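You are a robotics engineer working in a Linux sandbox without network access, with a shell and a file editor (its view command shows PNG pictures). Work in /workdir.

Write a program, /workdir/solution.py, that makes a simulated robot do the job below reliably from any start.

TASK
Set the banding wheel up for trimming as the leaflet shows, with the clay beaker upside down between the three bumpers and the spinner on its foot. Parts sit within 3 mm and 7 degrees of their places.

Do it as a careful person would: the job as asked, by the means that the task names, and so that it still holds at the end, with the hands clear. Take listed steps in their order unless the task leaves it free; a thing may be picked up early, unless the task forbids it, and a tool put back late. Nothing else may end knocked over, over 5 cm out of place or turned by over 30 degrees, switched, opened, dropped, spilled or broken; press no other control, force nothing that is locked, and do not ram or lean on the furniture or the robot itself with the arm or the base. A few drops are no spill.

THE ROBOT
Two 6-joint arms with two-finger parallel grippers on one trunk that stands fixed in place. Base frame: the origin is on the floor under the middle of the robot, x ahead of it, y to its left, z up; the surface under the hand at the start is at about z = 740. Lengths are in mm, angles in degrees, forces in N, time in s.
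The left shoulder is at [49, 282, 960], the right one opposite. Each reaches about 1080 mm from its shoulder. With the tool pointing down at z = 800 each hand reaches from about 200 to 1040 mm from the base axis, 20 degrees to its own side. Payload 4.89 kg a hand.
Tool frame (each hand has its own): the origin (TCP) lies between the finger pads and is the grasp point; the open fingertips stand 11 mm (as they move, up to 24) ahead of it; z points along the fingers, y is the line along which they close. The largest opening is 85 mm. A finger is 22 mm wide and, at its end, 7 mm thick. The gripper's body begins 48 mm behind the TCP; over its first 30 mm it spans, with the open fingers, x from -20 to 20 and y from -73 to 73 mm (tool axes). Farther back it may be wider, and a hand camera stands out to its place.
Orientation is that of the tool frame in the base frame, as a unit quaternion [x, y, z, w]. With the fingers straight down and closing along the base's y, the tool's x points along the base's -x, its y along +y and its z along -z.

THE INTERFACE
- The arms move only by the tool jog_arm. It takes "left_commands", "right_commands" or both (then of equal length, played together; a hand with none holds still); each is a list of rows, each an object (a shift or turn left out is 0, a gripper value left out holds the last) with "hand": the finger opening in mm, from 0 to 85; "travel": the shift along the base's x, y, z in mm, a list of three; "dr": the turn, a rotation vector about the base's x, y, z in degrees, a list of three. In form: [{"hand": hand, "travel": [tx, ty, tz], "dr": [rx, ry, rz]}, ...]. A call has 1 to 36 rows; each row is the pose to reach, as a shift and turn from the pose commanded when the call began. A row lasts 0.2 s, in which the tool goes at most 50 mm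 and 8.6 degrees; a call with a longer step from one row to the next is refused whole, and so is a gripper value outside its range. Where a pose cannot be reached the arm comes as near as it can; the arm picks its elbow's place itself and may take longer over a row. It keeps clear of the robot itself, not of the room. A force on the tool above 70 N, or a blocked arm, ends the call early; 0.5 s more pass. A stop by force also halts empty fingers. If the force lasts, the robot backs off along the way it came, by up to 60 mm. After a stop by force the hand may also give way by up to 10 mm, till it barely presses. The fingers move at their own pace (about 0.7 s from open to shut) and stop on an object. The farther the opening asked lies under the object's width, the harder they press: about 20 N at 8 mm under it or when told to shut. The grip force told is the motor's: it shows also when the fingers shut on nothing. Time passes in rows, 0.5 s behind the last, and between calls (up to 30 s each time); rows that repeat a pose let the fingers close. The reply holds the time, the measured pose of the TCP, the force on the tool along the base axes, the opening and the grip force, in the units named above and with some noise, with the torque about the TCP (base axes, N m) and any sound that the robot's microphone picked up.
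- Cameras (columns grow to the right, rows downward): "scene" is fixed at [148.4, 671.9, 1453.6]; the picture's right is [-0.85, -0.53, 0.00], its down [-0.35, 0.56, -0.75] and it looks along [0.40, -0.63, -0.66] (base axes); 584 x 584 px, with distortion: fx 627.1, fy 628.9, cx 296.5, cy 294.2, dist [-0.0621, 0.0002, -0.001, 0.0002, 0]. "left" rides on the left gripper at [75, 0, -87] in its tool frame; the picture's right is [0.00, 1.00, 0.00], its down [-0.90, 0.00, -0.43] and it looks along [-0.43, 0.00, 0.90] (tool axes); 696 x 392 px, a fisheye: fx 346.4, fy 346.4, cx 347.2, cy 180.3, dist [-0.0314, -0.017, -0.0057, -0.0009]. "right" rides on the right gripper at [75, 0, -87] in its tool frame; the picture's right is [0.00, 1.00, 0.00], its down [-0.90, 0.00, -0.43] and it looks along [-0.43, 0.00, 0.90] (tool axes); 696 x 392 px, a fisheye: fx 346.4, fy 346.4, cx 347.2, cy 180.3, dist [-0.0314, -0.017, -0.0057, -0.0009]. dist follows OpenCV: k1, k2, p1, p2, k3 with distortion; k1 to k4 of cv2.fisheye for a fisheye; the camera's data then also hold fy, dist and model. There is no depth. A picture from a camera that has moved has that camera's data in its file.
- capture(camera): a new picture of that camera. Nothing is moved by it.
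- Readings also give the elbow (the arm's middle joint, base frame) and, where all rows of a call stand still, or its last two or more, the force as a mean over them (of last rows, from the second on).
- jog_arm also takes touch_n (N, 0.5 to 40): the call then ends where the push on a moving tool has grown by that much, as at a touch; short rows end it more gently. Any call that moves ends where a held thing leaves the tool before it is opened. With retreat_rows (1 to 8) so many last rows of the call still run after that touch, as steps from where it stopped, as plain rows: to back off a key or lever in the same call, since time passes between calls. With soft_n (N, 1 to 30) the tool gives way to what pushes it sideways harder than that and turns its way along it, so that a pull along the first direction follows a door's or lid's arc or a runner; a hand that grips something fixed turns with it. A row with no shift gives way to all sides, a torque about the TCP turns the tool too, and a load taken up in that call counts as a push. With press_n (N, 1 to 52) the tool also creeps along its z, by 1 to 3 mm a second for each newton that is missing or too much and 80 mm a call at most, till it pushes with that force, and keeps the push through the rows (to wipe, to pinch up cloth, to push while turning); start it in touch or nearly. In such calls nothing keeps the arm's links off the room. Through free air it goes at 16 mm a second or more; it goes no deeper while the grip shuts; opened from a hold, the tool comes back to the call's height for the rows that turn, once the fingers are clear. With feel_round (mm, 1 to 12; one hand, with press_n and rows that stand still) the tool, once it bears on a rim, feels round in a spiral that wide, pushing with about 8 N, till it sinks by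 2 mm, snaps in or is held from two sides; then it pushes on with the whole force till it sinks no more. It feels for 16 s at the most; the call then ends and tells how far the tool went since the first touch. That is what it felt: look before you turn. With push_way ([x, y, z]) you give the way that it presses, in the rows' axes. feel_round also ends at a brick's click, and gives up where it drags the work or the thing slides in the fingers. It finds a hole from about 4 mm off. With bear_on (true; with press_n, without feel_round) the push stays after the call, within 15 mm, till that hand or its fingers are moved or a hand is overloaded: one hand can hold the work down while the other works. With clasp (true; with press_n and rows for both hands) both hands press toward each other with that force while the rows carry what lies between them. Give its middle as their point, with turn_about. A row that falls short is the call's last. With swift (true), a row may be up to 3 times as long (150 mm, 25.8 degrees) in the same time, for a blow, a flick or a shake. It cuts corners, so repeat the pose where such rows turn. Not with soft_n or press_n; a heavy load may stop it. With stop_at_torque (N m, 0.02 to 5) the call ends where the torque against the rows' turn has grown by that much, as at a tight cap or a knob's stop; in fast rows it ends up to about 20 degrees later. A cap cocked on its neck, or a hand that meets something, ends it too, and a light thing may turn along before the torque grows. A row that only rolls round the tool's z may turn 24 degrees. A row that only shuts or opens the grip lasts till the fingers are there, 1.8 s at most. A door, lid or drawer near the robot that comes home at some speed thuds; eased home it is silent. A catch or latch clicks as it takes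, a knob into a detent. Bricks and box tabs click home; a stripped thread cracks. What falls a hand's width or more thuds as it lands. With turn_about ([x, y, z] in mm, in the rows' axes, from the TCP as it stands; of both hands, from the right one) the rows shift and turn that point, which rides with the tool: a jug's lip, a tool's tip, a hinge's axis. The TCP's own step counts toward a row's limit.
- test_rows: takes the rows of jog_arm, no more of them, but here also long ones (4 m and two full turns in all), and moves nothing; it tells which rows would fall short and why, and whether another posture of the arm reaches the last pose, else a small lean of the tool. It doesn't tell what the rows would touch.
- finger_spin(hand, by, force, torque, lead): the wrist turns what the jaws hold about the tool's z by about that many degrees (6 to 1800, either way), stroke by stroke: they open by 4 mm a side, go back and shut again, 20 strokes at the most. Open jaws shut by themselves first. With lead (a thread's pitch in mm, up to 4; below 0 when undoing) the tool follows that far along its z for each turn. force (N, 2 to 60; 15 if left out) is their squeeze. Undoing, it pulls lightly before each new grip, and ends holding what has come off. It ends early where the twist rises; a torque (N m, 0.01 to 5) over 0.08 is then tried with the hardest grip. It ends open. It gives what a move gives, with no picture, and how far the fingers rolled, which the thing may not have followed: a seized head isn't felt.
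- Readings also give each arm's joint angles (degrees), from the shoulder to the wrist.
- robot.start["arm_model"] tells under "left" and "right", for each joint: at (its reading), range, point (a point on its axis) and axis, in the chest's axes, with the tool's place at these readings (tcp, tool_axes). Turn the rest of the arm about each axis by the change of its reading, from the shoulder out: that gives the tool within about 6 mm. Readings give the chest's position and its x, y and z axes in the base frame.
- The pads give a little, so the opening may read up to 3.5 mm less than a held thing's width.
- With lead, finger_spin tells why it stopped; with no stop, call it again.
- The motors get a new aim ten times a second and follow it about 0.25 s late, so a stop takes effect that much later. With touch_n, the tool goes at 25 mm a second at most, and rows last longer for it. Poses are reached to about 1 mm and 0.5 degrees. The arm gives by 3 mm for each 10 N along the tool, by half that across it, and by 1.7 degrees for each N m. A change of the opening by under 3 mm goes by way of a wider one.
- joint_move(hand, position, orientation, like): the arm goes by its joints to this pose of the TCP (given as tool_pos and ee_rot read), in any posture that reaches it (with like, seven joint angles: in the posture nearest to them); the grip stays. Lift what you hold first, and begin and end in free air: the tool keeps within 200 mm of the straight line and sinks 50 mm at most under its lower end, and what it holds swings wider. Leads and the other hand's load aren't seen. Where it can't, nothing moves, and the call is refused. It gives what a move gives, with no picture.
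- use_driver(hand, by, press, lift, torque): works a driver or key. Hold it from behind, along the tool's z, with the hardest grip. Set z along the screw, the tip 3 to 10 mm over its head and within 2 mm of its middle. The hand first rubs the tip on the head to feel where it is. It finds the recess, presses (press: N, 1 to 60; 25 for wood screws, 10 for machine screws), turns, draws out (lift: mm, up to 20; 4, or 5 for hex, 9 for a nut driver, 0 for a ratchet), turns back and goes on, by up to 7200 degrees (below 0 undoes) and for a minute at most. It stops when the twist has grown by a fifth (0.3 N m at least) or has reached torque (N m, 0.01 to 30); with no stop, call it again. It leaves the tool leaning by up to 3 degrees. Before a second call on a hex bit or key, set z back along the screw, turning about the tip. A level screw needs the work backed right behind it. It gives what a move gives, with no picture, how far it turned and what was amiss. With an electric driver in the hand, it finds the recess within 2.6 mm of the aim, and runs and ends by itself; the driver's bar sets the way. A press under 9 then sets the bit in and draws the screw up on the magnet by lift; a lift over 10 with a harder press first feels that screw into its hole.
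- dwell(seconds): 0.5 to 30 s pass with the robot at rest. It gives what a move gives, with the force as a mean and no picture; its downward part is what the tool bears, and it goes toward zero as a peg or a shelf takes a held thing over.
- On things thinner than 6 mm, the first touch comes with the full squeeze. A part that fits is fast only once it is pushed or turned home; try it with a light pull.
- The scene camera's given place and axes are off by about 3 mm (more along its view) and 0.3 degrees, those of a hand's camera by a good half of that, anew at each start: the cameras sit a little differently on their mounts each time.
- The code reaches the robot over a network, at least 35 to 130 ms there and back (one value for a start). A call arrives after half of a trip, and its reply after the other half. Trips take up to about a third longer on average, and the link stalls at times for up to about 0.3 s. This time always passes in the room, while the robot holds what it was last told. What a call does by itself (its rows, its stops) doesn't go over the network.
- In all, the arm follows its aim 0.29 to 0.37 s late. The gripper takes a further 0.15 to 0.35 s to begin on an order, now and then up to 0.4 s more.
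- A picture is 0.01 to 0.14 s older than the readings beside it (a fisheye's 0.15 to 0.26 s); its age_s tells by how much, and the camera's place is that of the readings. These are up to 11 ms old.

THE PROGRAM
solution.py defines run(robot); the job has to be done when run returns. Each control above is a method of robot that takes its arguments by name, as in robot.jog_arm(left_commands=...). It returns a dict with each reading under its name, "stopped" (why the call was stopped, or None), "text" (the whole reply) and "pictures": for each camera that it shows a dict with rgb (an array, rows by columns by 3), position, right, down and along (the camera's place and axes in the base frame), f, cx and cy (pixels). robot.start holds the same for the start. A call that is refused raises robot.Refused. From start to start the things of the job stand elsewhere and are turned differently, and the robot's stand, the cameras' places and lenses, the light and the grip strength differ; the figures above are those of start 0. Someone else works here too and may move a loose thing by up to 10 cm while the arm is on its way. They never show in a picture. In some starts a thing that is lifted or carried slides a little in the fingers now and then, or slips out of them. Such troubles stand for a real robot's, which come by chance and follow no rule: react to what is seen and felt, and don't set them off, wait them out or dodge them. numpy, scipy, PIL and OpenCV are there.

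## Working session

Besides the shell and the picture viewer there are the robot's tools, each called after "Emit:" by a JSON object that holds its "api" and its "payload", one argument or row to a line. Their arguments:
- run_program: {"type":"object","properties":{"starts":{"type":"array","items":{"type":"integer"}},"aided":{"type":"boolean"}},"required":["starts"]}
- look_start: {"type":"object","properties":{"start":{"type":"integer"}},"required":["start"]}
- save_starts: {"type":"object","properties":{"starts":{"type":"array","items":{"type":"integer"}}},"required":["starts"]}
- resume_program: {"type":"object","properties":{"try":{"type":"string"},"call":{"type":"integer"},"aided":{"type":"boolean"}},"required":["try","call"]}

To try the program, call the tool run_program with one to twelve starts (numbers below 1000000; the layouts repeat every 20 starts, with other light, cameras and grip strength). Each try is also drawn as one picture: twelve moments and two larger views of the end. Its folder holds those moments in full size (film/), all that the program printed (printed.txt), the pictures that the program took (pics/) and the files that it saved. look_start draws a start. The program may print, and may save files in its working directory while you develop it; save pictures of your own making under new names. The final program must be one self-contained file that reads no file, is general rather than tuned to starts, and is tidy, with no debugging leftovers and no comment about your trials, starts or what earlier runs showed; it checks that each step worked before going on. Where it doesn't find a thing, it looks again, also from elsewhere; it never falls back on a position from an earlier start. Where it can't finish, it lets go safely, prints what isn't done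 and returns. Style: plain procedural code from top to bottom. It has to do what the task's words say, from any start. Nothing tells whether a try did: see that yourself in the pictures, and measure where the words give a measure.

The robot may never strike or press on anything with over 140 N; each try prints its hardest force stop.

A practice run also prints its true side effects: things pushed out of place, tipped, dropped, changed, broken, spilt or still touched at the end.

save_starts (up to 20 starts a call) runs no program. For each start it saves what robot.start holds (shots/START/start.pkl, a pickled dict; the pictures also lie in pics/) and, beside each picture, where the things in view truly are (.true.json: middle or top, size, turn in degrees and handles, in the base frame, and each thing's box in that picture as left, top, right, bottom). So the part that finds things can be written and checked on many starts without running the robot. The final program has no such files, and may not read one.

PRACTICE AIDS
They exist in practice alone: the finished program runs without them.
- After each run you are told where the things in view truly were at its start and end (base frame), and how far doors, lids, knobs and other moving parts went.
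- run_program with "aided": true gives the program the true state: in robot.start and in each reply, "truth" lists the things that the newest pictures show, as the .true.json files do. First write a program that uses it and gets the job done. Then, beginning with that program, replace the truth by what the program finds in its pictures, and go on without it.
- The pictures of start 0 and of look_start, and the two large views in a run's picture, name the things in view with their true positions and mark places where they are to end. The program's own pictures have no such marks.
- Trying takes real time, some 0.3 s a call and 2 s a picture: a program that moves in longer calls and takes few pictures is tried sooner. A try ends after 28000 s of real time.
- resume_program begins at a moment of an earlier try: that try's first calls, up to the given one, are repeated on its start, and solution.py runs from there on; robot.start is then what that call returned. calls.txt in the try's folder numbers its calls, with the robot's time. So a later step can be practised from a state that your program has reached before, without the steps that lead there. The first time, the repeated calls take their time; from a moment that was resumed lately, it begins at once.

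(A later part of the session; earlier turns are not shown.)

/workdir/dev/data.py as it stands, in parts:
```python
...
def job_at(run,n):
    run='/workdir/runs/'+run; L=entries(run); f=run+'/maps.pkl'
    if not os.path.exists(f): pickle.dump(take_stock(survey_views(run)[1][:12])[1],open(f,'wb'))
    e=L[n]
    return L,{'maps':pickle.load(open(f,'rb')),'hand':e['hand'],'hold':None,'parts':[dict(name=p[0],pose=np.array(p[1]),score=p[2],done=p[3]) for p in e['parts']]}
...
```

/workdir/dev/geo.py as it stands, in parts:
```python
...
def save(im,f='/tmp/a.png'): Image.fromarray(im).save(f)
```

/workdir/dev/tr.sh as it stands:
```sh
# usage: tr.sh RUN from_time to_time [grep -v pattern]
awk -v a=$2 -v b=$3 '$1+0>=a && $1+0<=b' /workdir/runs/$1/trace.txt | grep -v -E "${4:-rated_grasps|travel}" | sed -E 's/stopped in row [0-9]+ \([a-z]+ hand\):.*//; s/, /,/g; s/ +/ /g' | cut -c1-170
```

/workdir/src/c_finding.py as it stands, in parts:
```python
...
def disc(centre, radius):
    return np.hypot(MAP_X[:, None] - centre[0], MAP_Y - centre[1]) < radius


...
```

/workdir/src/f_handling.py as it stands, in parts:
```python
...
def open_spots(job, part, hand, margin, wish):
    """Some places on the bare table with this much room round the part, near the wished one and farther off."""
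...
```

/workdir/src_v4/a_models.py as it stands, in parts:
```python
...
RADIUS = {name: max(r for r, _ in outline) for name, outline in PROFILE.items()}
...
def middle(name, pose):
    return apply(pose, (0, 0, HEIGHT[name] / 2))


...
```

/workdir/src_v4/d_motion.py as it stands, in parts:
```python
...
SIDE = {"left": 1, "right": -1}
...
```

Emit:
{"api": "run_program", "payload": {
  "starts": [23,166,172,125,162,130,156,178,148,153,139,175],
  "aided": true
}}

```text
start 23: the program ran to its end; ended at 666 s after 387 calls; force stops 0; side effects: none; picture: runs/027_start23/film.png
truly, at the start (base frame, mm): wheel stand middle [572.0, -35.0, 781.0], turned -107.0 degrees; splash pan middle [586.0, 173.0, 768.0], turned -89.0 degrees; thrust bearing middle [807.0, -310.0, 761.0], turned -180.0 degrees; banding wheel head middle [544.0, -234.0, 756.0], turned 71.0 degrees; wheel bat middle [615.0, -463.0, 763.0], turned -82.0 degrees; bat pin middle [726.0, -99.0, 752.0], turned -8.0 degrees; centring post middle [866.0, -361.0, 761.0], turned 149.0 degrees; rubber bumper middle [754.0, 41.0, 748.0], turned 33.0 degrees; bat pin middle [770.0, -227.0, 758.0], turned -91.0 degrees; centring post middle [799.0, -44.0, 761.0], turned -158.0 degrees; rubber bumper middle [833.0, 214.0, 748.0], turned -113.0 degrees; bat pin middle [769.0, -262.0, 758.0], turned -91.0 degrees; centring post middle [835.0, -142.0, 761.0], turned -172.0 degrees; rubber bumper middle [840.0, 290.0, 748.0], turned -110.0 degrees; clay beaker middle [538.0, 381.0, 773.0], turned -102.0 degrees; trimming spinner middle [640.0, 346.0, 747.0], turned -143.0 degrees
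truly, at the end (base frame, mm): wheel stand middle [572.0, -35.0, 781.0], turned -107.0 degrees; splash pan middle [572.0, -35.0, 788.0], turned -105.0 degrees; thrust bearing middle [572.0, -35.0, 796.0], turned -150.0 degrees; banding wheel head middle [572.0, -35.0, 818.0], turned 120.0 degrees; wheel bat middle [572.0, -35.0, 839.0], turned 0.0 degrees; bat pin middle [572.0, 28.0, 837.0], turned -7.0 degrees; centring post middle [573.0, -78.0, 856.0], turned 164.0 degrees; rubber bumper middle [534.0, -14.0, 866.0], turned 78.0 degrees; bat pin middle [627.0, -67.0, 837.0], turned -151.0 degrees; centring post middle [534.0, -14.0, 856.0], turned -142.0 degrees; rubber bumper middle [610.0, -14.0, 866.0], turned -142.0 degrees; bat pin middle [518.0, -67.0, 837.0], turned -59.0 degrees; centring post middle [610.0, -14.0, 856.0], turned -141.0 degrees; rubber bumper middle [572.0, -79.0, 866.0], turned -140.0 degrees; clay beaker middle [573.0, -35.0, 877.0], turned -147.0 degrees; trimming spinner middle [572.0, -35.0, 913.0], turned -173.0 degrees
The wheel is set up.

start 166: the program ran to its end; ended at 641 s after 385 calls; force stops 0; side effects: none; picture: runs/027_start166/film.png
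truly, at the start (base frame, mm): wheel stand middle [509.0, -137.0, 781.0], turned -174.0 degrees; splash pan middle [513.0, 75.0, 768.0], turned -91.0 degrees; thrust bearing middle [672.0, -149.0, 746.0], turned -65.0 degrees; banding wheel head middle [429.0, -326.0, 756.0], turned -28.0 degrees; wheel bat middle [495.0, -542.0, 763.0], turned -92.0 degrees; bat pin middle [605.0, -170.0, 752.0], turned -153.0 degrees; centring post middle [692.0, -86.0, 761.0], turned -42.0 degrees; rubber bumper middle [656.0, 44.0, 748.0], turned -163.0 degrees; bat pin middle [709.0, -329.0, 758.0], turned -94.0 degrees; centring post middle [752.0, -221.0, 761.0], turned 16.0 degrees; rubber bumper middle [720.0, 166.0, 748.0], turned -123.0 degrees; bat pin middle [707.0, -364.0, 758.0], turned -94.0 degrees; centring post middle [843.0, -379.0, 761.0], turned -94.0 degrees; rubber bumper middle [667.0, 306.0, 748.0], turned -123.0 degrees; clay beaker middle [460.0, 301.0, 773.0], turned 26.0 degrees; trimming spinner middle [585.0, 257.0, 747.0], turned -101.0 degrees
truly, at the end (base frame, mm): splash pan middle [510.0, -136.0, 788.0], turned -106.0 degrees; banding wheel head middle [509.0, -137.0, 818.0], turned -11.0 degrees; wheel bat middle [509.0, -136.0, 839.0], turned -11.0 degrees; bat pin middle [521.0, -75.0, 837.0], turned -121.0 degrees; centring post middle [549.0, -122.0, 856.0], turned -85.0 degrees; rubber bumper middle [549.0, -121.0, 866.0], turned -175.0 degrees; bat pin middle [449.0, -156.0, 837.0], turned 1.0 degrees; centring post middle [476.0, -107.0, 856.0], turned 35.0 degrees; rubber bumper middle [476.0, -107.0, 866.0], turned -149.0 degrees; bat pin middle [556.0, -178.0, 837.0], turned -78.0 degrees; centring post middle [500.0, -178.0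, 856.0], turned -135.0 degrees; rubber bumper middle [499.0, -178.0, 866.0], turned -165.0 degrees; clay beaker middle [508.0, -136.0, 877.0], turned -15.0 degrees; trimming spinner middle [508.0, -136.0, 913.0], turned -141.0 degrees; bat rest middle [495.0, -542.0, 749.0], turned -92.0 degrees; parts board middle [726.0, -370.0, 747.0], turned -94.0 degrees
The wheel is set up.

start 172: the program ran to its end; ended at 622 s after 341 calls; force stops 0; side effects: none; picture: runs/027_start172/film.png
truly, at the start (base frame, mm): wheel stand middle [507.0, -130.0, 781.0], turned 22.0 degrees; splash pan middle [512.0, 99.0, 768.0], turned -96.0 degrees; thrust bearing middle [826.0, -478.0, 746.0], turned -143.0 degrees; banding wheel head middle [577.0, -354.0, 756.0], turned -104.0 degrees; wheel bat middle [669.0, -565.0, 763.0], turned -113.0 degrees; bat pin middle [714.0, -175.0, 752.0], turned -152.0 degrees; centring post middle [799.0, -270.0, 761.0], turned 93.0 degrees; rubber bumper middle [759.0, -99.0, 748.0], turned -33.0 degrees; bat pin middle [706.0, -286.0, 758.0], turned -88.0 degrees; centring post middle [747.0, -30.0, 761.0], turned -1.0 degrees; rubber bumper middle [791.0, 244.0, 748.0], turned -74.0 degrees; bat pin middle [707.0, -321.0, 758.0], turned -88.0 degrees; centring post middle [644.0, -99.0, 761.0], turned 156.0 degrees; rubber bumper middle [665.0, 230.0, 748.0], turned -86.0 degrees; clay beaker middle [562.0, 294.0, 773.0], turned -76.0 degrees; trimming spinner middle [734.0, 157.0, 747.0], turned -123.0 degrees
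truly, at the end (base frame, mm): wheel stand middle [507.0, -130.0, 781.0], turned 22.0 degrees; splash pan middle [507.0, -130.0, 788.0], turned -141.0 degrees; thrust bearing middle [507.0, -130.0, 796.0], turned -113.0 degrees; banding wheel head middle [507.0, -131.0, 818.0], turned -75.0 degrees; wheel bat middle [506.0, -130.0, 839.0], turned -75.0 degrees; bat pin middle [491.0, -191.0, 837.0], turned -149.0 degrees; centring post middle [517.0, -89.0, 856.0], turned 109.0 degrees; rubber bumper middle [538.0, -161.0, 866.0], turned -32.0 degrees; bat pin middle [567.0, -114.0, 837.0], turned -148.0 degrees; centring post middle [464.0, -142.0, 856.0], turned -1.0 degrees; rubber bumper middle [518.0, -88.0, 866.0], turned -103.0 degrees; bat pin middle [462.0, -86.0, 837.0], turned -58.0 degrees; centring post middle [537.0, -161.0, 856.0], turned 156.0 degrees; rubber bumper middle [464.0, -142.0, 866.0], turned -131.0 degrees; clay beaker middle [506.0, -130.0, 877.0], turned -121.0 degrees; trimming spinner middle [505.0, -129.0, 913.0], turned -152.0 degrees
Setback: the pan is not where it was
The wheel is set up.

start 125: the program ran to its end; ended at 992 s after 512 calls; force stops 0; side effects: none; picture: runs/027_start125/film.png
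truly, at the start (base frame, mm): wheel stand middle [750.0, 0.0, 781.0], turned 87.0 degrees; splash pan middle [389.0, 160.0, 768.0], turned -164.0 degrees; thrust bearing middle [674.0, -193.0, 746.0], turned 175.0 degrees; banding wheel head middle [468.0, -236.0, 756.0], turned 101.0 degrees; wheel bat middle [529.0, -467.0, 763.0], turned -85.0 degrees; bat pin middle [745.0, -157.0, 758.0], turned -90.0 degrees; centring post middle [537.0, -64.0, 761.0], turned 60.0 degrees; rubber bumper middle [701.0, 126.0, 748.0], turned -117.0 degrees; bat pin middle [746.0, -192.0, 758.0], turned -90.0 degrees; centring post middle [796.0, -363.0, 747.0], turned 173.0 degrees; rubber bumper middle [688.0, 291.0, 748.0], turned 113.0 degrees; bat pin middle [746.0, -227.0, 758.0], turned -90.0 degrees; centring post middle [634.0, 73.0, 761.0], turned 155.0 degrees; rubber bumper middle [741.0, 328.0, 748.0], turned -89.0 degrees; clay beaker middle [537.0, 366.0, 773.0], turned -80.0 degrees; trimming spinner middle [620.0, 342.0, 747.0], turned -58.0 degrees
truly, at the end (base frame, mm): wheel stand middle [750.0, 0.0, 781.0], turned 87.0 degrees; splash pan middle [749.0, 0.0, 788.0], turned -164.0 degrees; banding wheel head middle [751.0, 0.0, 818.0], turned 104.0 degrees; wheel bat middle [750.0, 0.0, 839.0], turned -16.0 degrees; bat pin middle [794.0, -45.0, 837.0], turned -152.0 degrees; centring post middle [738.0, -41.0, 856.0], turned 23.0 degrees; rubber bumper middle [720.0, 32.0, 866.0], turned -61.0 degrees; bat pin middle [689.0, -15.0, 837.0], turned -136.0 degrees; centring post middle [720.0, 32.0, 856.0], turned 119.0 degrees; rubber bumper middle [737.0, -41.0, 866.0], turned 82.0 degrees; bat pin middle [768.0, 61.0, 837.0], turned -60.0 degrees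; centring post middle [792.0, 11.0, 856.0], turned -145.0 degrees; rubber bumper middle [793.0, 11.0, 866.0], turned -105.0 degrees; clay beaker middle [749.0, 0.0, 877.0], turned -82.0 degrees; trimming spinner middle [748.0, 1.0, 913.0], turned -74.0 degrees; bat rest middle [529.0, -466.0, 749.0], turned -85.0 degrees
Setback: the bearing slipped out of the fingers
The wheel is set up.

start 162: the program ran to its end; ended at 655 s after 356 calls; force stops 0; side effects: none; picture: runs/027_start162/film.png
truly, at the start (base frame, mm): wheel stand middle [420.0, 11.0, 781.0], turned -90.0 degrees; splash pan middle [527.0, 218.0, 768.0], turned -88.0 degrees; thrust bearing middle [711.0, -215.0, 746.0], turned 60.0 degrees; banding wheel head middle [433.0, -174.0, 756.0], turned -18.0 degrees; wheel bat middle [559.0, -413.0, 763.0], turned -107.0 degrees; bat pin middle [635.0, 32.0, 752.0], turned 25.0 degrees; centring post middle [770.0, -295.0, 761.0], turned -118.0 degrees; rubber bumper middle [679.0, 72.0, 748.0], turned -20.0 degrees; bat pin middle [589.0, -56.0, 746.0], turned -159.0 degrees; centring post middle [667.0, 144.0, 761.0], turned 165.0 degrees; rubber bumper middle [751.0, 253.0, 748.0], turned -94.0 degrees; bat pin middle [619.0, -178.0, 758.0], turned -73.0 degrees; centring post middle [770.0, -134.0, 761.0], turned -1.0 degrees; rubber bumper middle [761.0, 428.0, 748.0], turned -84.0 degrees; clay beaker middle [475.0, 405.0, 773.0], turned -99.0 degrees; trimming spinner middle [667.0, 333.0, 747.0], turned -93.0 degrees
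truly, at the end (base frame, mm): splash pan middle [420.0, 11.0, 788.0], turned -104.0 degrees; banding wheel head middle [420.0, 10.0, 818.0], turned 0.0 degrees; wheel bat middle [421.0, 10.0, 839.0], turned 0.0 degrees; bat pin middle [475.0, -22.0, 837.0], turned 24.0 degrees; centring post middle [384.0, 32.0, 856.0], turned -73.0 degrees; rubber bumper middle [459.0, 32.0, 866.0], turned -35.0 degrees; bat pin middle [366.0, -21.0, 837.0], turned 96.0 degrees; centring post middle [459.0, 32.0, 856.0], turned 149.0 degrees; rubber bumper middle [384.0, 32.0, 866.0], turned -125.0 degrees; bat pin middle [421.0, 73.0, 837.0], turned -43.0 degrees; centring post middle [421.0, -33.0, 856.0], turned -16.0 degrees; rubber bumper middle [421.0, -34.0, 866.0], turned -145.0 degrees; clay beaker middle [422.0, 10.0, 877.0], turned -144.0 degrees; trimming spinner middle [421.0, 11.0, 913.0], turned -124.0 degrees; bat rest middle [559.0, -412.0, 749.0], turned -107.0 degrees
The wheel is set up.

start 130: the program ran to its end; ended at 642 s after 369 calls; force stops 0; side effects: none; picture: runs/027_start130/film.png
truly, at the start (base frame, mm): wheel stand middle [502.0, -49.0, 781.0], turned 169.0 degrees; splash pan middle [571.0, 148.0, 768.0], turned -88.0 degrees; thrust bearing middle [728.0, -93.0, 746.0], turned 141.0 degrees; banding wheel head middle [370.0, -272.0, 756.0], turned 98.0 degrees; wheel bat middle [599.0, -534.0, 763.0], turned -97.0 degrees; bat pin middle [669.0, -213.0, 758.0], turned -84.0 degrees; centring post middle [736.0, 98.0, 761.0], turned 172.0 degrees; rubber bumper middle [647.0, -40.0, 748.0], turned -43.0 degrees; bat pin middle [702.0, -46.0, 752.0], turned 123.0 degrees; centring post middle [827.0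, -277.0, 761.0], turned -176.0 degrees; rubber bumper middle [713.0, 170.0, 748.0], turned -69.0 degrees; bat pin middle [676.0, -282.0, 758.0], turned -84.0 degrees; centring post middle [609.0, -261.0, 761.0], turned 60.0 degrees; rubber bumper middle [661.0, 319.0, 748.0], turned -51.0 degrees; clay beaker middle [522.0, 315.0, 773.0], turned -84.0 degrees; trimming spinner middle [596.0, 320.0, 747.0], turned -93.0 degrees
truly, at the end (base frame, mm): wheel stand middle [502.0, -49.0, 781.0], turned 169.0 degrees; splash pan middle [502.0, -50.0, 788.0], turned -86.0 degrees; banding wheel head middle [502.0, -49.0, 818.0], turned 120.0 degrees; wheel bat middle [502.0, -50.0, 839.0], turned -1.0 degrees; bat pin middle [447.0, -81.0, 837.0], turned -54.0 degrees; centring post middle [502.0, -94.0, 856.0], turned -173.0 degrees; rubber bumper middle [465.0, -28.0, 866.0], turned -178.0 degrees; bat pin middle [502.0, 13.0, 837.0], turned 137.0 degrees; centring post middle [540.0, -29.0, 856.0], turned 154.0 degrees; rubber bumper middle [539.0, -29.0, 866.0], turned -85.0 degrees; bat pin middle [557.0, -81.0, 837.0], turned -68.0 degrees; centring post middle [465.0, -28.0, 856.0], turned 90.0 degrees; rubber bumper middle [501.0, -93.0, 866.0], turned -81.0 degrees; clay beaker middle [502.0, -49.0, 877.0], turned -114.0 degrees; trimming spinner middle [501.0, -49.0, 913.0], turned -123.0 degrees; bat rest middle [599.0, -533.0, 749.0], turned -97.0 degrees
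Setback: the pan is not where it was
The wheel is set up.

start 156: the program ran to its end; ended at 659 s after 380 calls; force stops 0; side effects: none; picture: runs/027_start156/film.png
truly, at the start (base frame, mm): wheel stand middle [633.0, 55.0, 781.0], turned -90.0 degrees; splash pan middle [498.0, 280.0, 768.0], turned 81.0 degrees; thrust bearing middle [795.0, -277.0, 746.0], turned -159.0 degrees; banding wheel head middle [596.0, -142.0, 756.0], turned -68.0 degrees; wheel bat middle [598.0, -357.0, 763.0], turned -72.0 degrees; bat pin middle [794.0, 60.0, 752.0], turned 124.0 degrees; centring post middle [747.0, -289.0, 761.0], turned 165.0 degrees; rubber bumper middle [664.0, 236.0, 748.0], turned -70.0 degrees; bat pin middle [740.0, -115.0, 758.0], turned -90.0 degrees; centring post middle [753.0, -366.0, 761.0], turned -6.0 degrees; rubber bumper middle [782.0, 450.0, 748.0], turned -23.0 degrees; bat pin middle [740.0, -150.0, 758.0], turned -90.0 degrees; centring post middle [927.0, -230.0, 761.0], turned -174.0 degrees; rubber bumper middle [625.0, 446.0, 748.0], turned -64.0 degrees; clay beaker middle [522.0, 455.0, 773.0], turned 40.0 degrees; trimming spinner middle [653.0, 394.0, 747.0], turned -84.0 degrees
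truly, at the end (base frame, mm): wheel stand middle [633.0, 55.0, 781.0], turned -90.0 degrees; splash pan middle [632.0, 54.0, 788.0], turned 65.0 degrees; thrust bearing middle [633.0, 55.0, 796.0], turned -83.0 degrees; banding wheel head middle [633.0, 55.0, 818.0], turned -60.0 degrees; wheel bat middle [632.0, 54.0, 839.0], turned -60.0 degrees; bat pin middle [687.0, 86.0, 837.0], turned 109.0 degrees; centring post middle [595.0, 33.0, 856.0], turned -90.0 degrees; rubber bumper middle [633.0, 98.0, 866.0], turned -86.0 degrees; bat pin middle [578.0, 86.0, 837.0], turned -134.0 degrees; centring post middle [670.0, 32.0, 856.0], turned 24.0 degrees; rubber bumper middle [670.0, 32.0, 866.0], turned -53.0 degrees; bat pin middle [633.0, -8.0, 837.0], turned -75.0 degrees; centring post middle [633.0, 98.0, 856.0], turned 157.0 degrees; rubber bumper middle [595.0, 33.0, 866.0], turned -79.0 degrees; clay beaker middle [631.0, 54.0, 877.0], turned -5.0 degrees; trimming spinner middle [631.0, 54.0, 913.0], turned -114.0 degrees
Setback: the bat slipped out of the fingers
The wheel is set up.

start 178: the program ran to its end; ended at 794 s after 457 calls; force stops 0; side effects: none; picture: runs/027_start178/film.png
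truly, at the start (base frame, mm): wheel stand middle [462.0, -46.0, 781.0], turned -89.0 degrees; splash pan middle [514.0, 186.0, 768.0], turned -72.0 degrees; thrust bearing middle [636.0, -236.0, 746.0], turned 30.0 degrees; banding wheel head middle [492.0, -254.0, 756.0], turned 174.0 degrees; wheel bat middle [591.0, -483.0, 763.0], turned -121.0 degrees; bat pin middle [715.0, -168.0, 758.0], turned -83.0 degrees; centring post middle [803.0, 119.0, 761.0], turned -92.0 degrees; rubber bumper middle [616.0, -68.0, 748.0], turned 151.0 degrees; bat pin middle [720.0, -202.0, 758.0], turned -83.0 degrees; centring post middle [822.0, -156.0, 761.0], turned 88.0 degrees; rubber bumper middle [839.0, 275.0, 748.0], turned -94.0 degrees; bat pin middle [724.0, -237.0, 758.0], turned -83.0 degrees; centring post middle [739.0, -106.0, 747.0], turned 17.0 degrees; rubber bumper middle [773.0, 379.0, 748.0], turned -71.0 degrees; clay beaker middle [559.0, 396.0, 773.0], turned -76.0 degrees; trimming spinner middle [629.0, 355.0, 747.0], turned -76.0 degrees
truly, at the end (base frame, mm): wheel stand middle [462.0, -46.0, 781.0], turned -89.0 degrees; splash pan middle [462.0, -47.0, 788.0], turned -87.0 degrees; thrust bearing middle [463.0, -46.0, 796.0], turned 48.0 degrees; banding wheel head middle [463.0, -46.0, 818.0], turned -179.0 degrees; wheel bat middle [462.0, -46.0, 839.0], turned -59.0 degrees; bat pin middle [516.0, -14.0, 837.0], turned -129.0 degrees; centring post middle [461.0, -3.0, 856.0], turned -105.0 degrees; rubber bumper middle [500.0, -68.0, 866.0], turned -74.0 degrees; bat pin middle [463.0, -109.0, 837.0], turned -6.0 degrees; centring post middle [425.0, -68.0, 856.0], turned 118.0 degrees; rubber bumper middle [425.0, -67.0, 866.0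], turned -138.0 degrees; bat pin middle [407.0, -15.0, 837.0], turned -52.0 degrees; centring post middle [500.0, -67.0, 856.0], turned -7.0 degrees; rubber bumper middle [462.0, -3.0, 866.0], turned -101.0 degrees; clay beaker middle [460.0, -45.0, 877.0], turned -121.0 degrees; trimming spinner middle [459.0, -46.0, 913.0], turned -107.0 degrees
Setback: the bearing is not where it was
The wheel is set up.

start 148: the program ran to its end; ended at 647 s after 372 calls; force stops 0; side effects: none; picture: runs/027_start148/film.png
truly, at the start (base frame, mm): wheel stand middle [406.0, -13.0, 781.0], turned 4.0 degrees; splash pan middle [549.0, 203.0, 768.0], turned -92.0 degrees; thrust bearing middle [749.0, -405.0, 746.0], turned -122.0 degrees; banding wheel head middle [452.0, -211.0, 756.0], turned -180.0 degrees; wheel bat middle [484.0, -414.0, 763.0], turned -89.0 degrees; bat pin middle [582.0, -113.0, 758.0], turned -81.0 degrees; centring post middle [693.0, 101.0, 761.0], turned 28.0 degrees; rubber bumper middle [742.0, -112.0, 748.0], turned 31.0 degrees; bat pin middle [642.0, -26.0, 752.0], turned -3.0 degrees; centring post middle [654.0, 34.0, 761.0], turned 132.0 degrees; rubber bumper middle [746.0, 315.0, 748.0], turned -25.0 degrees; bat pin middle [593.0, -182.0, 758.0], turned -81.0 degrees; centring post middle [520.0, -100.0, 761.0], turned -23.0 degrees; rubber bumper middle [617.0, 423.0, 748.0], turned -80.0 degrees; clay beaker middle [513.0, 401.0, 773.0], turned -111.0 degrees; trimming spinner middle [586.0, 350.0, 747.0], turned -64.0 degrees
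truly, at the end (base frame, mm): splash pan middle [406.0, -14.0, 788.0], turned -105.0 degrees; banding wheel head middle [407.0, -13.0, 818.0], turned -180.0 degrees; wheel bat middle [407.0, -13.0, 839.0], turned -60.0 degrees; bat pin middle [407.0, -76.0, 837.0], turned -66.0 degrees; centring post middle [369.0, -34.0, 856.0], turned 27.0 degrees; rubber bumper middle [445.0, -34.0, 866.0], turned 45.0 degrees; bat pin middle [352.0, 19.0, 837.0], turned 11.0 degrees; centring post middle [407.0, 30.0, 856.0], turned 147.0 degrees; rubber bumper middle [408.0, 31.0, 866.0], turned -55.0 degrees; bat pin middle [461.0, 18.0, 837.0], turned -81.0 degrees; centring post middle [444.0, -34.0, 856.0], turned -144.0 degrees; rubber bumper middle [369.0, -34.0, 866.0], turned -141.0 degrees; clay beaker middle [406.0, -13.0, 877.0], turned -155.0 degrees; trimming spinner middle [406.0, -14.0, 913.0], turned -94.0 degrees; bat rest middle [484.0, -414.0, 749.0], turned -89.0 degrees
The wheel is set up.

start 153: the program ran to its end; ended at 667 s after 379 calls; force stops 0; side effects: none; picture: runs/027_start153/film.png
truly, at the start (base frame, mm): wheel stand middle [649.0, -40.0, 781.0], turned -89.0 degrees; splash pan middle [630.0, 145.0, 768.0], turned -90.0 degrees; thrust bearing middle [836.0, -354.0, 746.0], turned -5.0 degrees; banding wheel head middle [610.0, -315.0, 756.0], turned -87.0 degrees; wheel bat middle [535.0, -528.0, 763.0], turned -78.0 degrees; bat pin middle [655.0, -147.0, 752.0], turned 49.0 degrees; centring post middle [545.0, -123.0, 761.0], turned 52.0 degrees; rubber bumper middle [772.0, 29.0, 748.0], turned -89.0 degrees; bat pin middle [740.0, -265.0, 758.0], turned -90.0 degrees; centring post middle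 [601.0, -186.0, 761.0], turned 152.0 degrees; rubber bumper middle [763.0, 176.0, 748.0], turned -100.0 degrees; bat pin middle [740.0, -300.0, 758.0], turned -90.0 degrees; centring post middle [436.0, -313.0, 761.0], turned -29.0 degrees; rubber bumper middle [795.0, 253.0, 748.0], turned -101.0 degrees; clay beaker middle [546.0, 329.0, 773.0], turned -90.0 degrees; trimming spinner middle [634.0, 291.0, 747.0], turned -32.0 degrees
truly, at the end (base frame, mm): splash pan middle [648.0, -40.0, 788.0], turned -105.0 degrees; banding wheel head middle [649.0, -40.0, 818.0], turned -76.0 degrees; wheel bat middle [649.0, -40.0, 839.0], turned -75.0 degrees; bat pin middle [632.0, -101.0, 837.0], turned 49.0 degrees; centring post middle [680.0, -71.0, 856.0], turned 21.0 degrees; rubber bumper middle [661.0, 2.0, 866.0], turned -105.0 degrees; bat pin middle [605.0, 5.0, 837.0], turned -136.0 degrees; centring post middle [661.0, 2.0, 856.0], turned 135.0 degrees; rubber bumper middle [607.0, -51.0, 866.0], turned -115.0 degrees; bat pin middle [710.0, -25.0, 837.0], turned -76.0 degrees; centring post middle [607.0, -51.0, 856.0], turned 0.0 degrees; rubber bumper middle [680.0, -71.0, 866.0], turned -132.0 degrees; clay beaker middle [649.0, -39.0, 877.0], turned -136.0 degrees; trimming spinner middle [649.0, -39.0, 913.0], turned -63.0 degrees; bat rest middle [535.0, -528.0, 749.0], turned -78.0 degrees
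The wheel is set up.

start 139: the program ran to its end; ended at 651 s after 346 calls; force stops 0; side effects: none; picture: runs/027_start139/film.png
truly, at the start (base frame, mm): wheel stand middle [789.0, 33.0, 781.0], turned -85.0 degrees; splash pan middle [531.0, 229.0, 768.0], turned -70.0 degrees; thrust bearing middle [788.0, -412.0, 746.0], turned -23.0 degrees; banding wheel head middle [582.0, -151.0, 756.0], turned -42.0 degrees; wheel bat middle [675.0, -390.0, 763.0], turned -90.0 degrees; bat pin middle [801.0, -136.0, 758.0], turned -93.0 degrees; centring post middle [675.0, 58.0, 761.0], turned 163.0 degrees; rubber bumper middle [726.0, 290.0, 748.0], turned 154.0 degrees; bat pin middle [799.0, -171.0, 758.0], turned -93.0 degrees; centring post middle [852.0, -67.0, 761.0], turned -104.0 degrees; rubber bumper middle [797.0, 244.0, 748.0], turned -50.0 degrees; bat pin middle [797.0, -206.0, 758.0], turned -93.0 degrees; centring post middle [557.0, -358.0, 761.0], turned 20.0 degrees; rubber bumper middle [810.0, 307.0, 748.0], turned -126.0 degrees; clay beaker middle [535.0, 419.0, 773.0], turned -91.0 degrees; trimming spinner middle [706.0, 415.0, 747.0], turned -94.0 degrees
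truly, at the end (base frame, mm): wheel stand middle [713.0, -30.0, 781.0], turned -83.0 degrees; splash pan middle [531.0, 229.0, 768.0], turned -70.0 degrees; thrust bearing middle [788.0, -412.0, 746.0], turned -23.0 degrees; banding wheel head middle [585.0, -154.0, 756.0], turned -42.0 degrees; wheel bat middle [675.0, -390.0, 763.0], turned -90.0 degrees; bat pin middle [801.0, -136.0, 758.0], turned -93.0 degrees; centring post middle [621.0, 41.0, 762.0], turned 148.0 degrees; rubber bumper middle [726.0, 290.0, 748.0], turned 154.0 degrees; bat pin middle [799.0, -171.0, 758.0], turned -93.0 degrees; centring post middle [852.0, -67.0, 761.0], turned -104.0 degrees; rubber bumper middle [797.0, 244.0, 748.0], turned -50.0 degrees; bat pin middle [797.0, -206.0, 758.0], turned -93.0 degrees; centring post middle [557.0, -358.0, 761.0], turned 20.0 degrees; rubber bumper middle [810.0, 307.0, 748.0], turned -126.0 degrees; clay beaker middle [535.0, 419.0, 773.0], turned -91.0 degrees; trimming spinner middle [706.0, 415.0, 747.0], turned -94.0 degrees
Setback: the head slipped out of the fingers
Setback: there is no free spot for the head
Setback: there is no free spot for the head
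Setback: there is no free spot for the head
Setback: there is no free spot for the head
Setback: there is no free spot for the head
Setback: there is no free spot for the head
Setback: there is no free spot for the head
Setback: the head slipped out of the fingers
Setback: the right hand did not get where it was sent: stopped in row 3 (right hand): the held thing left the tool; the commanded pose is now the measured one
Setback: there is no free spot for the head
Not done: pan, bearing, head, pin, pin, pin, bat, post, post, post, bumper, bumper, bumper, beaker, spinner

start 175: the program ran to its end; ended at 736 s after 396 calls; force stops 0; side effects: none; picture: runs/027_start175/film.png
truly, at the start (base frame, mm): wheel stand middle [601.0, -18.0, 781.0], turned -126.0 degrees; splash pan middle [627.0, 200.0, 768.0], turned -87.0 degrees; thrust bearing middle [659.0, -299.0, 746.0], turned 31.0 degrees; banding wheel head middle [528.0, -253.0, 756.0], turned 172.0 degrees; wheel bat middle [614.0, -474.0, 763.0], turned -127.0 degrees; bat pin middle [744.0, -170.0, 758.0], turned -86.0 degrees; centring post middle [640.0, -215.0, 761.0], turned -106.0 degrees; rubber bumper middle [729.0, -23.0, 748.0], turned -155.0 degrees; bat pin middle [757.0, -114.0, 746.0], turned 5.0 degrees; centring post middle [767.0, 112.0, 761.0], turned 133.0 degrees; rubber bumper middle [905.0, 290.0, 748.0], turned -61.0 degrees; bat pin middle [748.0, -240.0, 758.0], turned -86.0 degrees; centring post middle [639.0, -152.0, 761.0], turned -99.0 degrees; rubber bumper middle [714.0, 405.0, 748.0], turned -39.0 degrees; clay beaker middle [545.0, 386.0, 773.0], turned -117.0 degrees; trimming spinner middle [779.0, 260.0, 747.0], turned -126.0 degrees
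truly, at the end (base frame, mm): splash pan middle [600.0, -18.0, 788.0], turned -103.0 degrees; banding wheel head middle [601.0, -17.0, 818.0], turned 179.0 degrees; wheel bat middle [600.0, -17.0, 839.0], turned -61.0 degrees; bat pin middle [547.0, 15.0, 837.0], turned -73.0 degrees; centring post middle [563.0, -38.0, 856.0], turned -77.0 degrees; rubber bumper middle [562.0, -38.0, 866.0], turned -6.0 degrees; bat pin middle [599.0, -80.0, 837.0], turned 14.0 degrees; centring post middle [637.0, -39.0, 856.0], turned 117.0 degrees; rubber bumper middle [637.0, -38.0, 866.0], turned -92.0 degrees; bat pin middle [656.0, 13.0, 837.0], turned -56.0 degrees; centring post middle [601.0, 27.0, 856.0], turned -174.0 degrees; rubber bumper middle [601.0, 27.0, 866.0], turned -85.0 degrees; clay beaker middle [601.0, -16.0, 877.0], turned -163.0 degrees; trimming spinner middle [601.0, -17.0, 913.0], turned -156.0 degrees; bat rest middle [614.0, -474.0, 749.0], turned -127.0 degrees
The wheel is set up.
```

```bash
cd /workdir; bash dev/tr.sh 027_start139 0 260 'travel|rated_grasps|align' | cut -c1-190 | head -70
```

```text
 0.0 survey 
 2.0 sweep 
 31.6 inspect bearing@[787.7,-412.8,746.0] t0 s0.59 ERR[-0.3,-0.8,0.0] T0
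 69.9 spot: #13 True bearing@[788.0,-411.9,746.0] t0 s0.60 ERR[0.0,0.1,0.0] T0
 69.9 inspect: True bearing@[788.0,-411.9,746.0] t0 s0.60 ERR[0.0,0.1,0.0] T0
 69.9 survey: 
 stand@[788.6,32.2,781.6] t0 s0.82 ERR[-0.4,-0.8,0.6] T0
 pan@[530.2,228.9,768.3] t0 s0.75 ERR[-0.8,-0.1,0.3] T0
 head@[581.9,-151.0,756.0] t0 s0.85 ERR[-0.1,0.0,0.0] T0 dyaw0.2
 bat@[675.0,-390.1,763.0] t0 s0.84 ERR[-0.0,-0.1,0.0] T0 dyaw-0.1
 beaker@[534.7,418.6,773.0] t0 s0.75 ERR[-0.3,-0.4,0.0] T0
 spinner@[706.2,414.5,747.0] t0 s0.88 ERR[0.2,-0.5,0.0] T0
 bumper@[796.9,242.9,748.0] t0 s0.92 ERR[-0.1,-1.1,0.0] T0
 bumper@[810.2,306.4,748.0] t0 s0.89 ERR[0.2,-0.6,0.0] T0
 bumper@[726.1,289.0,748.0] t0 s0.88 ERR[0.1,-1.0,0.0] T0
 pin@[796.6,-206.9,758.5] t0 s0.88 ERR[-0.4,-0.9,0.5] T0
 pin@[800.9,-137.0,758.5] t0 s0.87 ERR[-0.1,-1.0,0.5] T0
 pin@[798.9,-171.9,758.5] t0 s0.86 ERR[-0.1,-0.9,0.5] T0
 post@[675.1,57.4,761.5] t0 s0.90 ERR[0.1,-0.6,0.5] T0
 post@[556.6,-358.2,761.5] t0 s0.88 ERR[-0.4,-0.2,0.5] T0
 post@[851.6,-67.8,761.5] t0 s0.84 ERR[-0.4,-0.8,0.5] T0
 bearing@[788.0,-411.9,746.0] t0 s0.60 ERR[0.0,0.1,0.0] T0
 69.9 review 
 100.3 confirm: #15 True stand@[788.6,32.0,781.6] t0 s0.74 ERR[-0.4,-1.0,0.6] T0
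 100.3 relocate ======== post cpu 69
 100.3 pick post@[675.1,57.4,761.5] t0 s0.90 ERR[0.1,-0.6,0.5] T0
 107.8 confirm: #16 True post@[675.5,57.7,761.5] t0 s0.92 ERR[0.5,-0.3,0.5] T0
 111.0 move: touch=6 -> False at [675.7,59.2,775.4] foot F[0.0,-0.9,0.2] gap 31.4 
 111.0 confirm: #17 True post@[675.4,57.9,761.5] t0 s0.86 ERR[0.4,-0.1,0.5] T0
 116.9 track: #18 post@[676.4,57.2,784.8] t0 s0.74 ERR[0.4,0.2,-0.2] T0 in hand [0.37,-0.17,36.39] axis [0.2,0.2] gap 13.9
 116.9 pick: post@[676.4,57.2,784.8] t0 s0.74 ERR[0.4,0.2,-0.2] T0
 116.9 set_down 
 123.1 track: #19 post@[619.1,41.2,785.9] t0 s0.71 ERR[0.1,0.2,-0.1] T0 in hand [0.33,-0.13,36.38] axis [0.3,0.2] gap 13.9
 127.2 move: touch=2.5 -> True at [621.8,40.2,776.1] foot [621.17,40.33,739.72] F[-0.8,-1.0,1.0] gap 13.9 
 127.2 let_go 
 131.3 confirm: #20 True post@[620.6,40.7,761.5] t0 s0.89 ERR[-0.4,-0.3,-0.5] T0
 131.3 review 
 137.5 confirm: #22 False stand@[788.6,32.0,781.6] t0 s0.74 ERR[75.6,62.0,0.6] T0
 149.5 confirm: #25 False stand@[788.6,32.0,781.6] t0 s0.74 ERR[75.6,62.0,0.6] T0
 149.5 search stand@[788.6,32.0,781.6] t0 s0.00 ERR[75.6,62.0,0.6] T0
 161.1 spot: #28 True stand@[712.3,-29.9,781.6] t0 s0.65 ERR[-0.7,0.1,0.6] T0
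 161.1 inspect stand@[712.3,-29.9,781.6] t0 s0.65 ERR[-0.7,0.1,0.6] T0
 169.8 spot: #30 True stand@[712.5,-30.5,781.6] t0 s0.69 ERR[-0.5,-0.5,0.6] T0
 169.8 inspect: True stand@[712.5,-30.5,781.6] t0 s0.69 ERR[-0.5,-0.5,0.6] T0
 169.8 search: True stand@[712.5,-30.5,781.6] t0 s0.69 ERR[-0.5,-0.5,0.6] T0
 169.8 review 
 177.8 confirm: #32 True stand@[712.5,-30.5,781.6] t0 s0.71 ERR[-0.5,-0.5,0.6] T0
 177.8 relocate ======== head cpu 75
 177.8 pick head@[581.9,-151.0,756.0] t0 s0.85 ERR[-0.1,0.0,0.0] T0 dyaw0.2
 190.5 confirm: #33 True head@[582.2,-150.9,756.0] t0 s0.83 ERR[0.2,0.1,0.0] T0 dyaw0.3
 193.0 move: touch=6 -> False at [571.4,-149.2,781.1] foot F[0.6,-0.3,0.6] gap 60.0 
 193.0 confirm: #34 True head@[582.1,-150.8,756.0] t0 s0.75 ERR[0.1,0.2,0.0] T0 dyaw0.3
 197.7 !! move RuntimeError('the head slipped out of the fingers')
 197.7 recover 
 201.7 review 
 214.9 confirm: #36 True stand@[712.8,-30.3,781.6] t0 s0.74 ERR[-0.2,-0.3,0.6] T0
 214.9 search head@[581.8,-151.0,780.1] t0 s0.00 ERR[-1.2,-0.0,24.1] T0 dyaw0.3
 231.1 spot: #39 True head@[583.6,-151.4,756.0] t0 s0.88 ERR[0.6,-0.4,0.0] T0 dyaw0.3
 231.1 inspect head@[583.6,-151.4,756.0] t0 s0.88 ERR[0.6,-0.4,0.0] T0 dyaw0.3
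 239.8 spot: #41 True head@[583.7,-151.3,756.0] t0 s0.94 ERR[0.7,-0.3,0.0] T0 dyaw0.4
 239.8 inspect: True head@[583.7,-151.3,756.0] t0 s0.94 ERR[0.7,-0.3,0.0] T0 dyaw0.4
 239.8 search: True head@[583.7,-151.3,756.0] t0 s0.94 ERR[0.7,-0.3,0.0] T0 dyaw0.4
 239.8 relocate ======== head cpu 79
 239.8 pick head@[583.7,-151.3,756.0] t0 s0.94 ERR[0.7,-0.3,0.0] T0 dyaw0.4
 248.5 confirm: #42 True head@[583.1,-151.1,756.0] t0 s0.82 ERR[0.1,-0.1,0.0] T0 dyaw0.4
 251.0 move: touch=6 -> False at [571.4,-149.1,780.4] foot F[0.0,0.0,-0.2] gap 60.5 
 251.0 confirm: #43 True head@[583.2,-151.0,756.0] t0 s0.75 ERR[0.2,-0.0,0.0] T0 dyaw0.3
 254.4 track: #44 head@[583.4,-152.0,779.7] t0 s0.87 ERR[0.4,-0.0,0.7] T0 dyaw0.2 in hand [-11.71,-0.0,40.65] axis [-0.3,-0.1] gap 53.9
 254.4 pick: head@[583.4,-152.0,779.7] t0 s0.87 ERR[0.4,-0.0,0.7] T0 dyaw0.2
 254.4 set_down 
```

View /workdir/runs/027_start139/film.png

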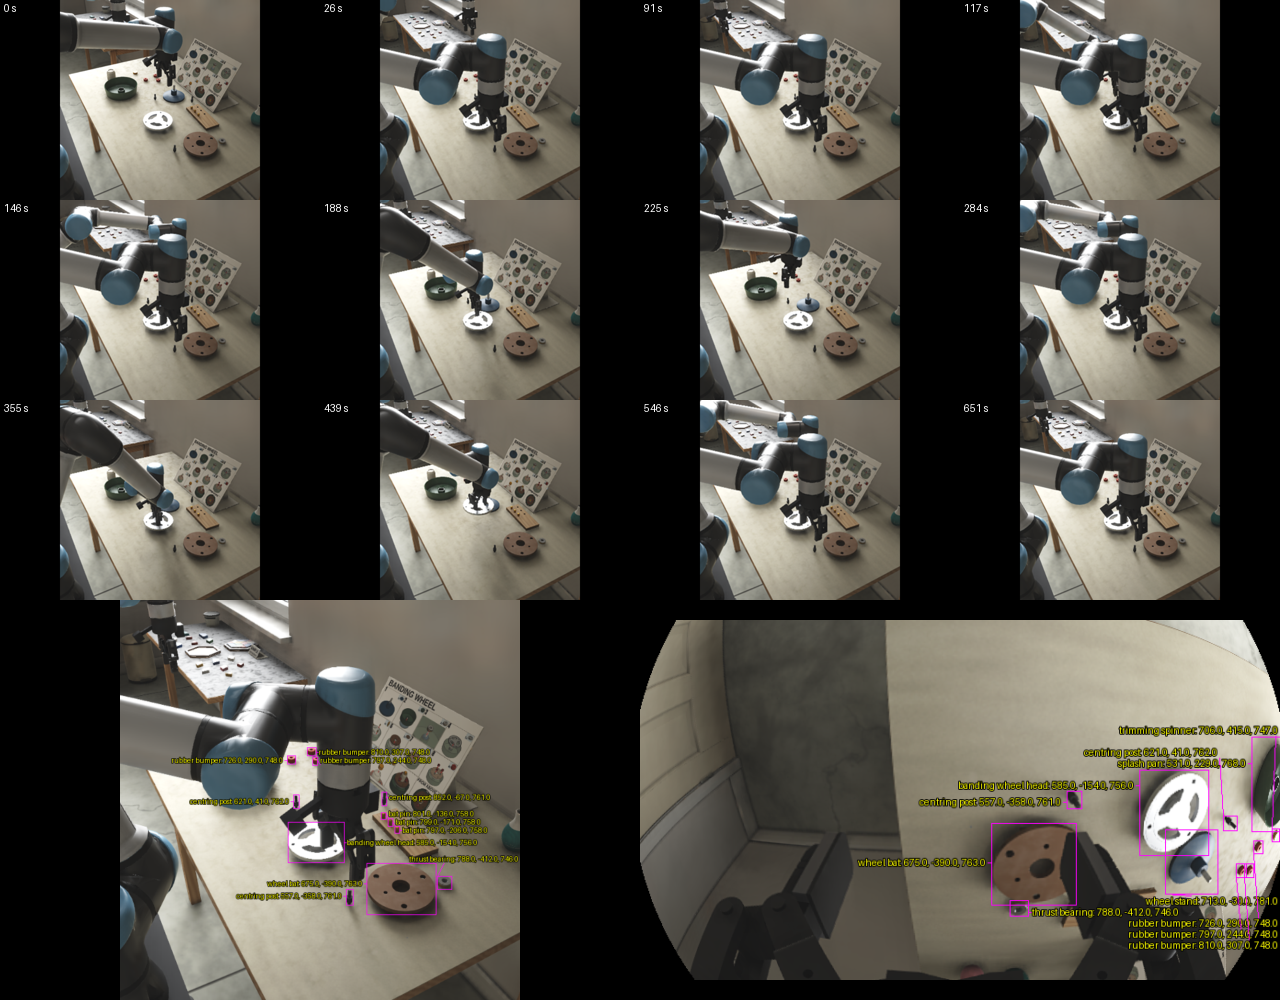

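```bash
cd /workdir; grep -E "set_down|in_reach|rated_grasps: head" runs/027_start139/trace.txt | cut -c1-120 | sed -n 1,24p; grep -A2 " set_down" runs/027_start139/trace.txt | grep travel | cut -c1-90; cd dev; cat > t.py <<'E'
from data import *
L,job=job_at('027_start139',44)
e=L[44]; part=job['parts'][e['held']]
m=job['maps']
im=np.zeros(m['bare'].shape+(3,),np.uint8); im[m['bare']]=200; im[m['board']]=(200,120,0); im[m['tall']]=(200,0,0)
for q in job['parts']: im[disc(middle(q['name'],q['pose']),RADIUS[q['name']])]=(0,80,255)
for hand in SIDE:
  for margin in (60,40,22,8): print(hand,margin,[tuple(p[:2]) for p in open_spots(job,part,hand,margin,(583,-151))])
Image.fromarray(im[::-1,::-1]).save('/tmp/a.png')
E
python3 t.py
```

```text
 116.9   set_down 
 177.8  rated_grasps: head tip=False [(4.8, 'r', 3), (5.0, 'r', 0)]
 177.8    rated_grasps: head tip=False [(4.8, 'r', 3), (5.0, 'r', 0)]
 239.8  rated_grasps: head tip=False [(0.8, 'r', 3), (1.0, 'r', 0)]
 239.8    rated_grasps: head tip=False [(0.8, 'r', 3), (1.0, 'r', 0)]
 254.4   set_down 
 268.7    !! set_down RuntimeError('there is no free spot for the head')
 284.3  rated_grasps: head tip=False [(4.8, 'r', 3), (5.0, 'r', 0)]
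 284.3    rated_grasps: head tip=False [(4.8, 'r', 3), (5.0, 'r', 0)]
 300.8   set_down 
 315.0    !! set_down RuntimeError('there is no free spot for the head')
 324.3  rated_grasps: head tip=False [(4.8, 'r', 3), (5.0, 'r', 0)]
 324.3    rated_grasps: head tip=False [(4.8, 'r', 3), (5.0, 'r', 0)]
 344.8   set_down 
 359.4    !! set_down RuntimeError('there is no free spot for the head')
 374.7  rated_grasps: head tip=False [(4.8, 'r', 3), (5.0, 'r', 0)]
 374.7    rated_grasps: head tip=False [(4.8, 'r', 3), (5.0, 'r', 0)]
 392.4   set_down 
 406.6    !! set_down RuntimeError('there is no free spot for the head')
 415.6  rated_grasps: head tip=False [(4.8, 'r', 3), (5.0, 'r', 0)]
 415.6    rated_grasps: head tip=False [(4.8, 'r', 3), (5.0, 'r', 0)]
 436.3   set_down 
 450.7    !! set_down RuntimeError('there is no free spot for the head')
 466.0  rated_grasps: head tip=False [(4.8, 'r', 3), (5.0, 'r', 0)]
 116.9    travel left [620.0, 40.0, 801.0] roll -7 lean 0
 254.4    travel right [572.0, -149.0, 806.0] roll -27 lean 0
 300.8    travel left [587.0, -162.0, 805.0] roll -34 lean 0
 344.8    travel right [573.0, -149.0, 806.0] roll -26 lean 0
 392.4    travel left [588.0, -163.0, 805.0] roll -33 lean 0
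 436.3    travel right [589.0, -162.0, 805.0] roll -84 lean 0
 480.9    travel left [589.0, -162.0, 805.0] roll 146 lean 0
 524.0    travel left [593.0, -143.0, 806.0] roll 85 lean 1
 627.5    travel right [592.0, -145.0, 805.0] roll 33 lean 0
 646.0  travel right [430.0, -520.0, 1050.0] roll 35 lean 0
left 60 []
left 40 []
left 22 []
left 8 []
right 60 []
right 40 []
right 22 []
right 8 []
```

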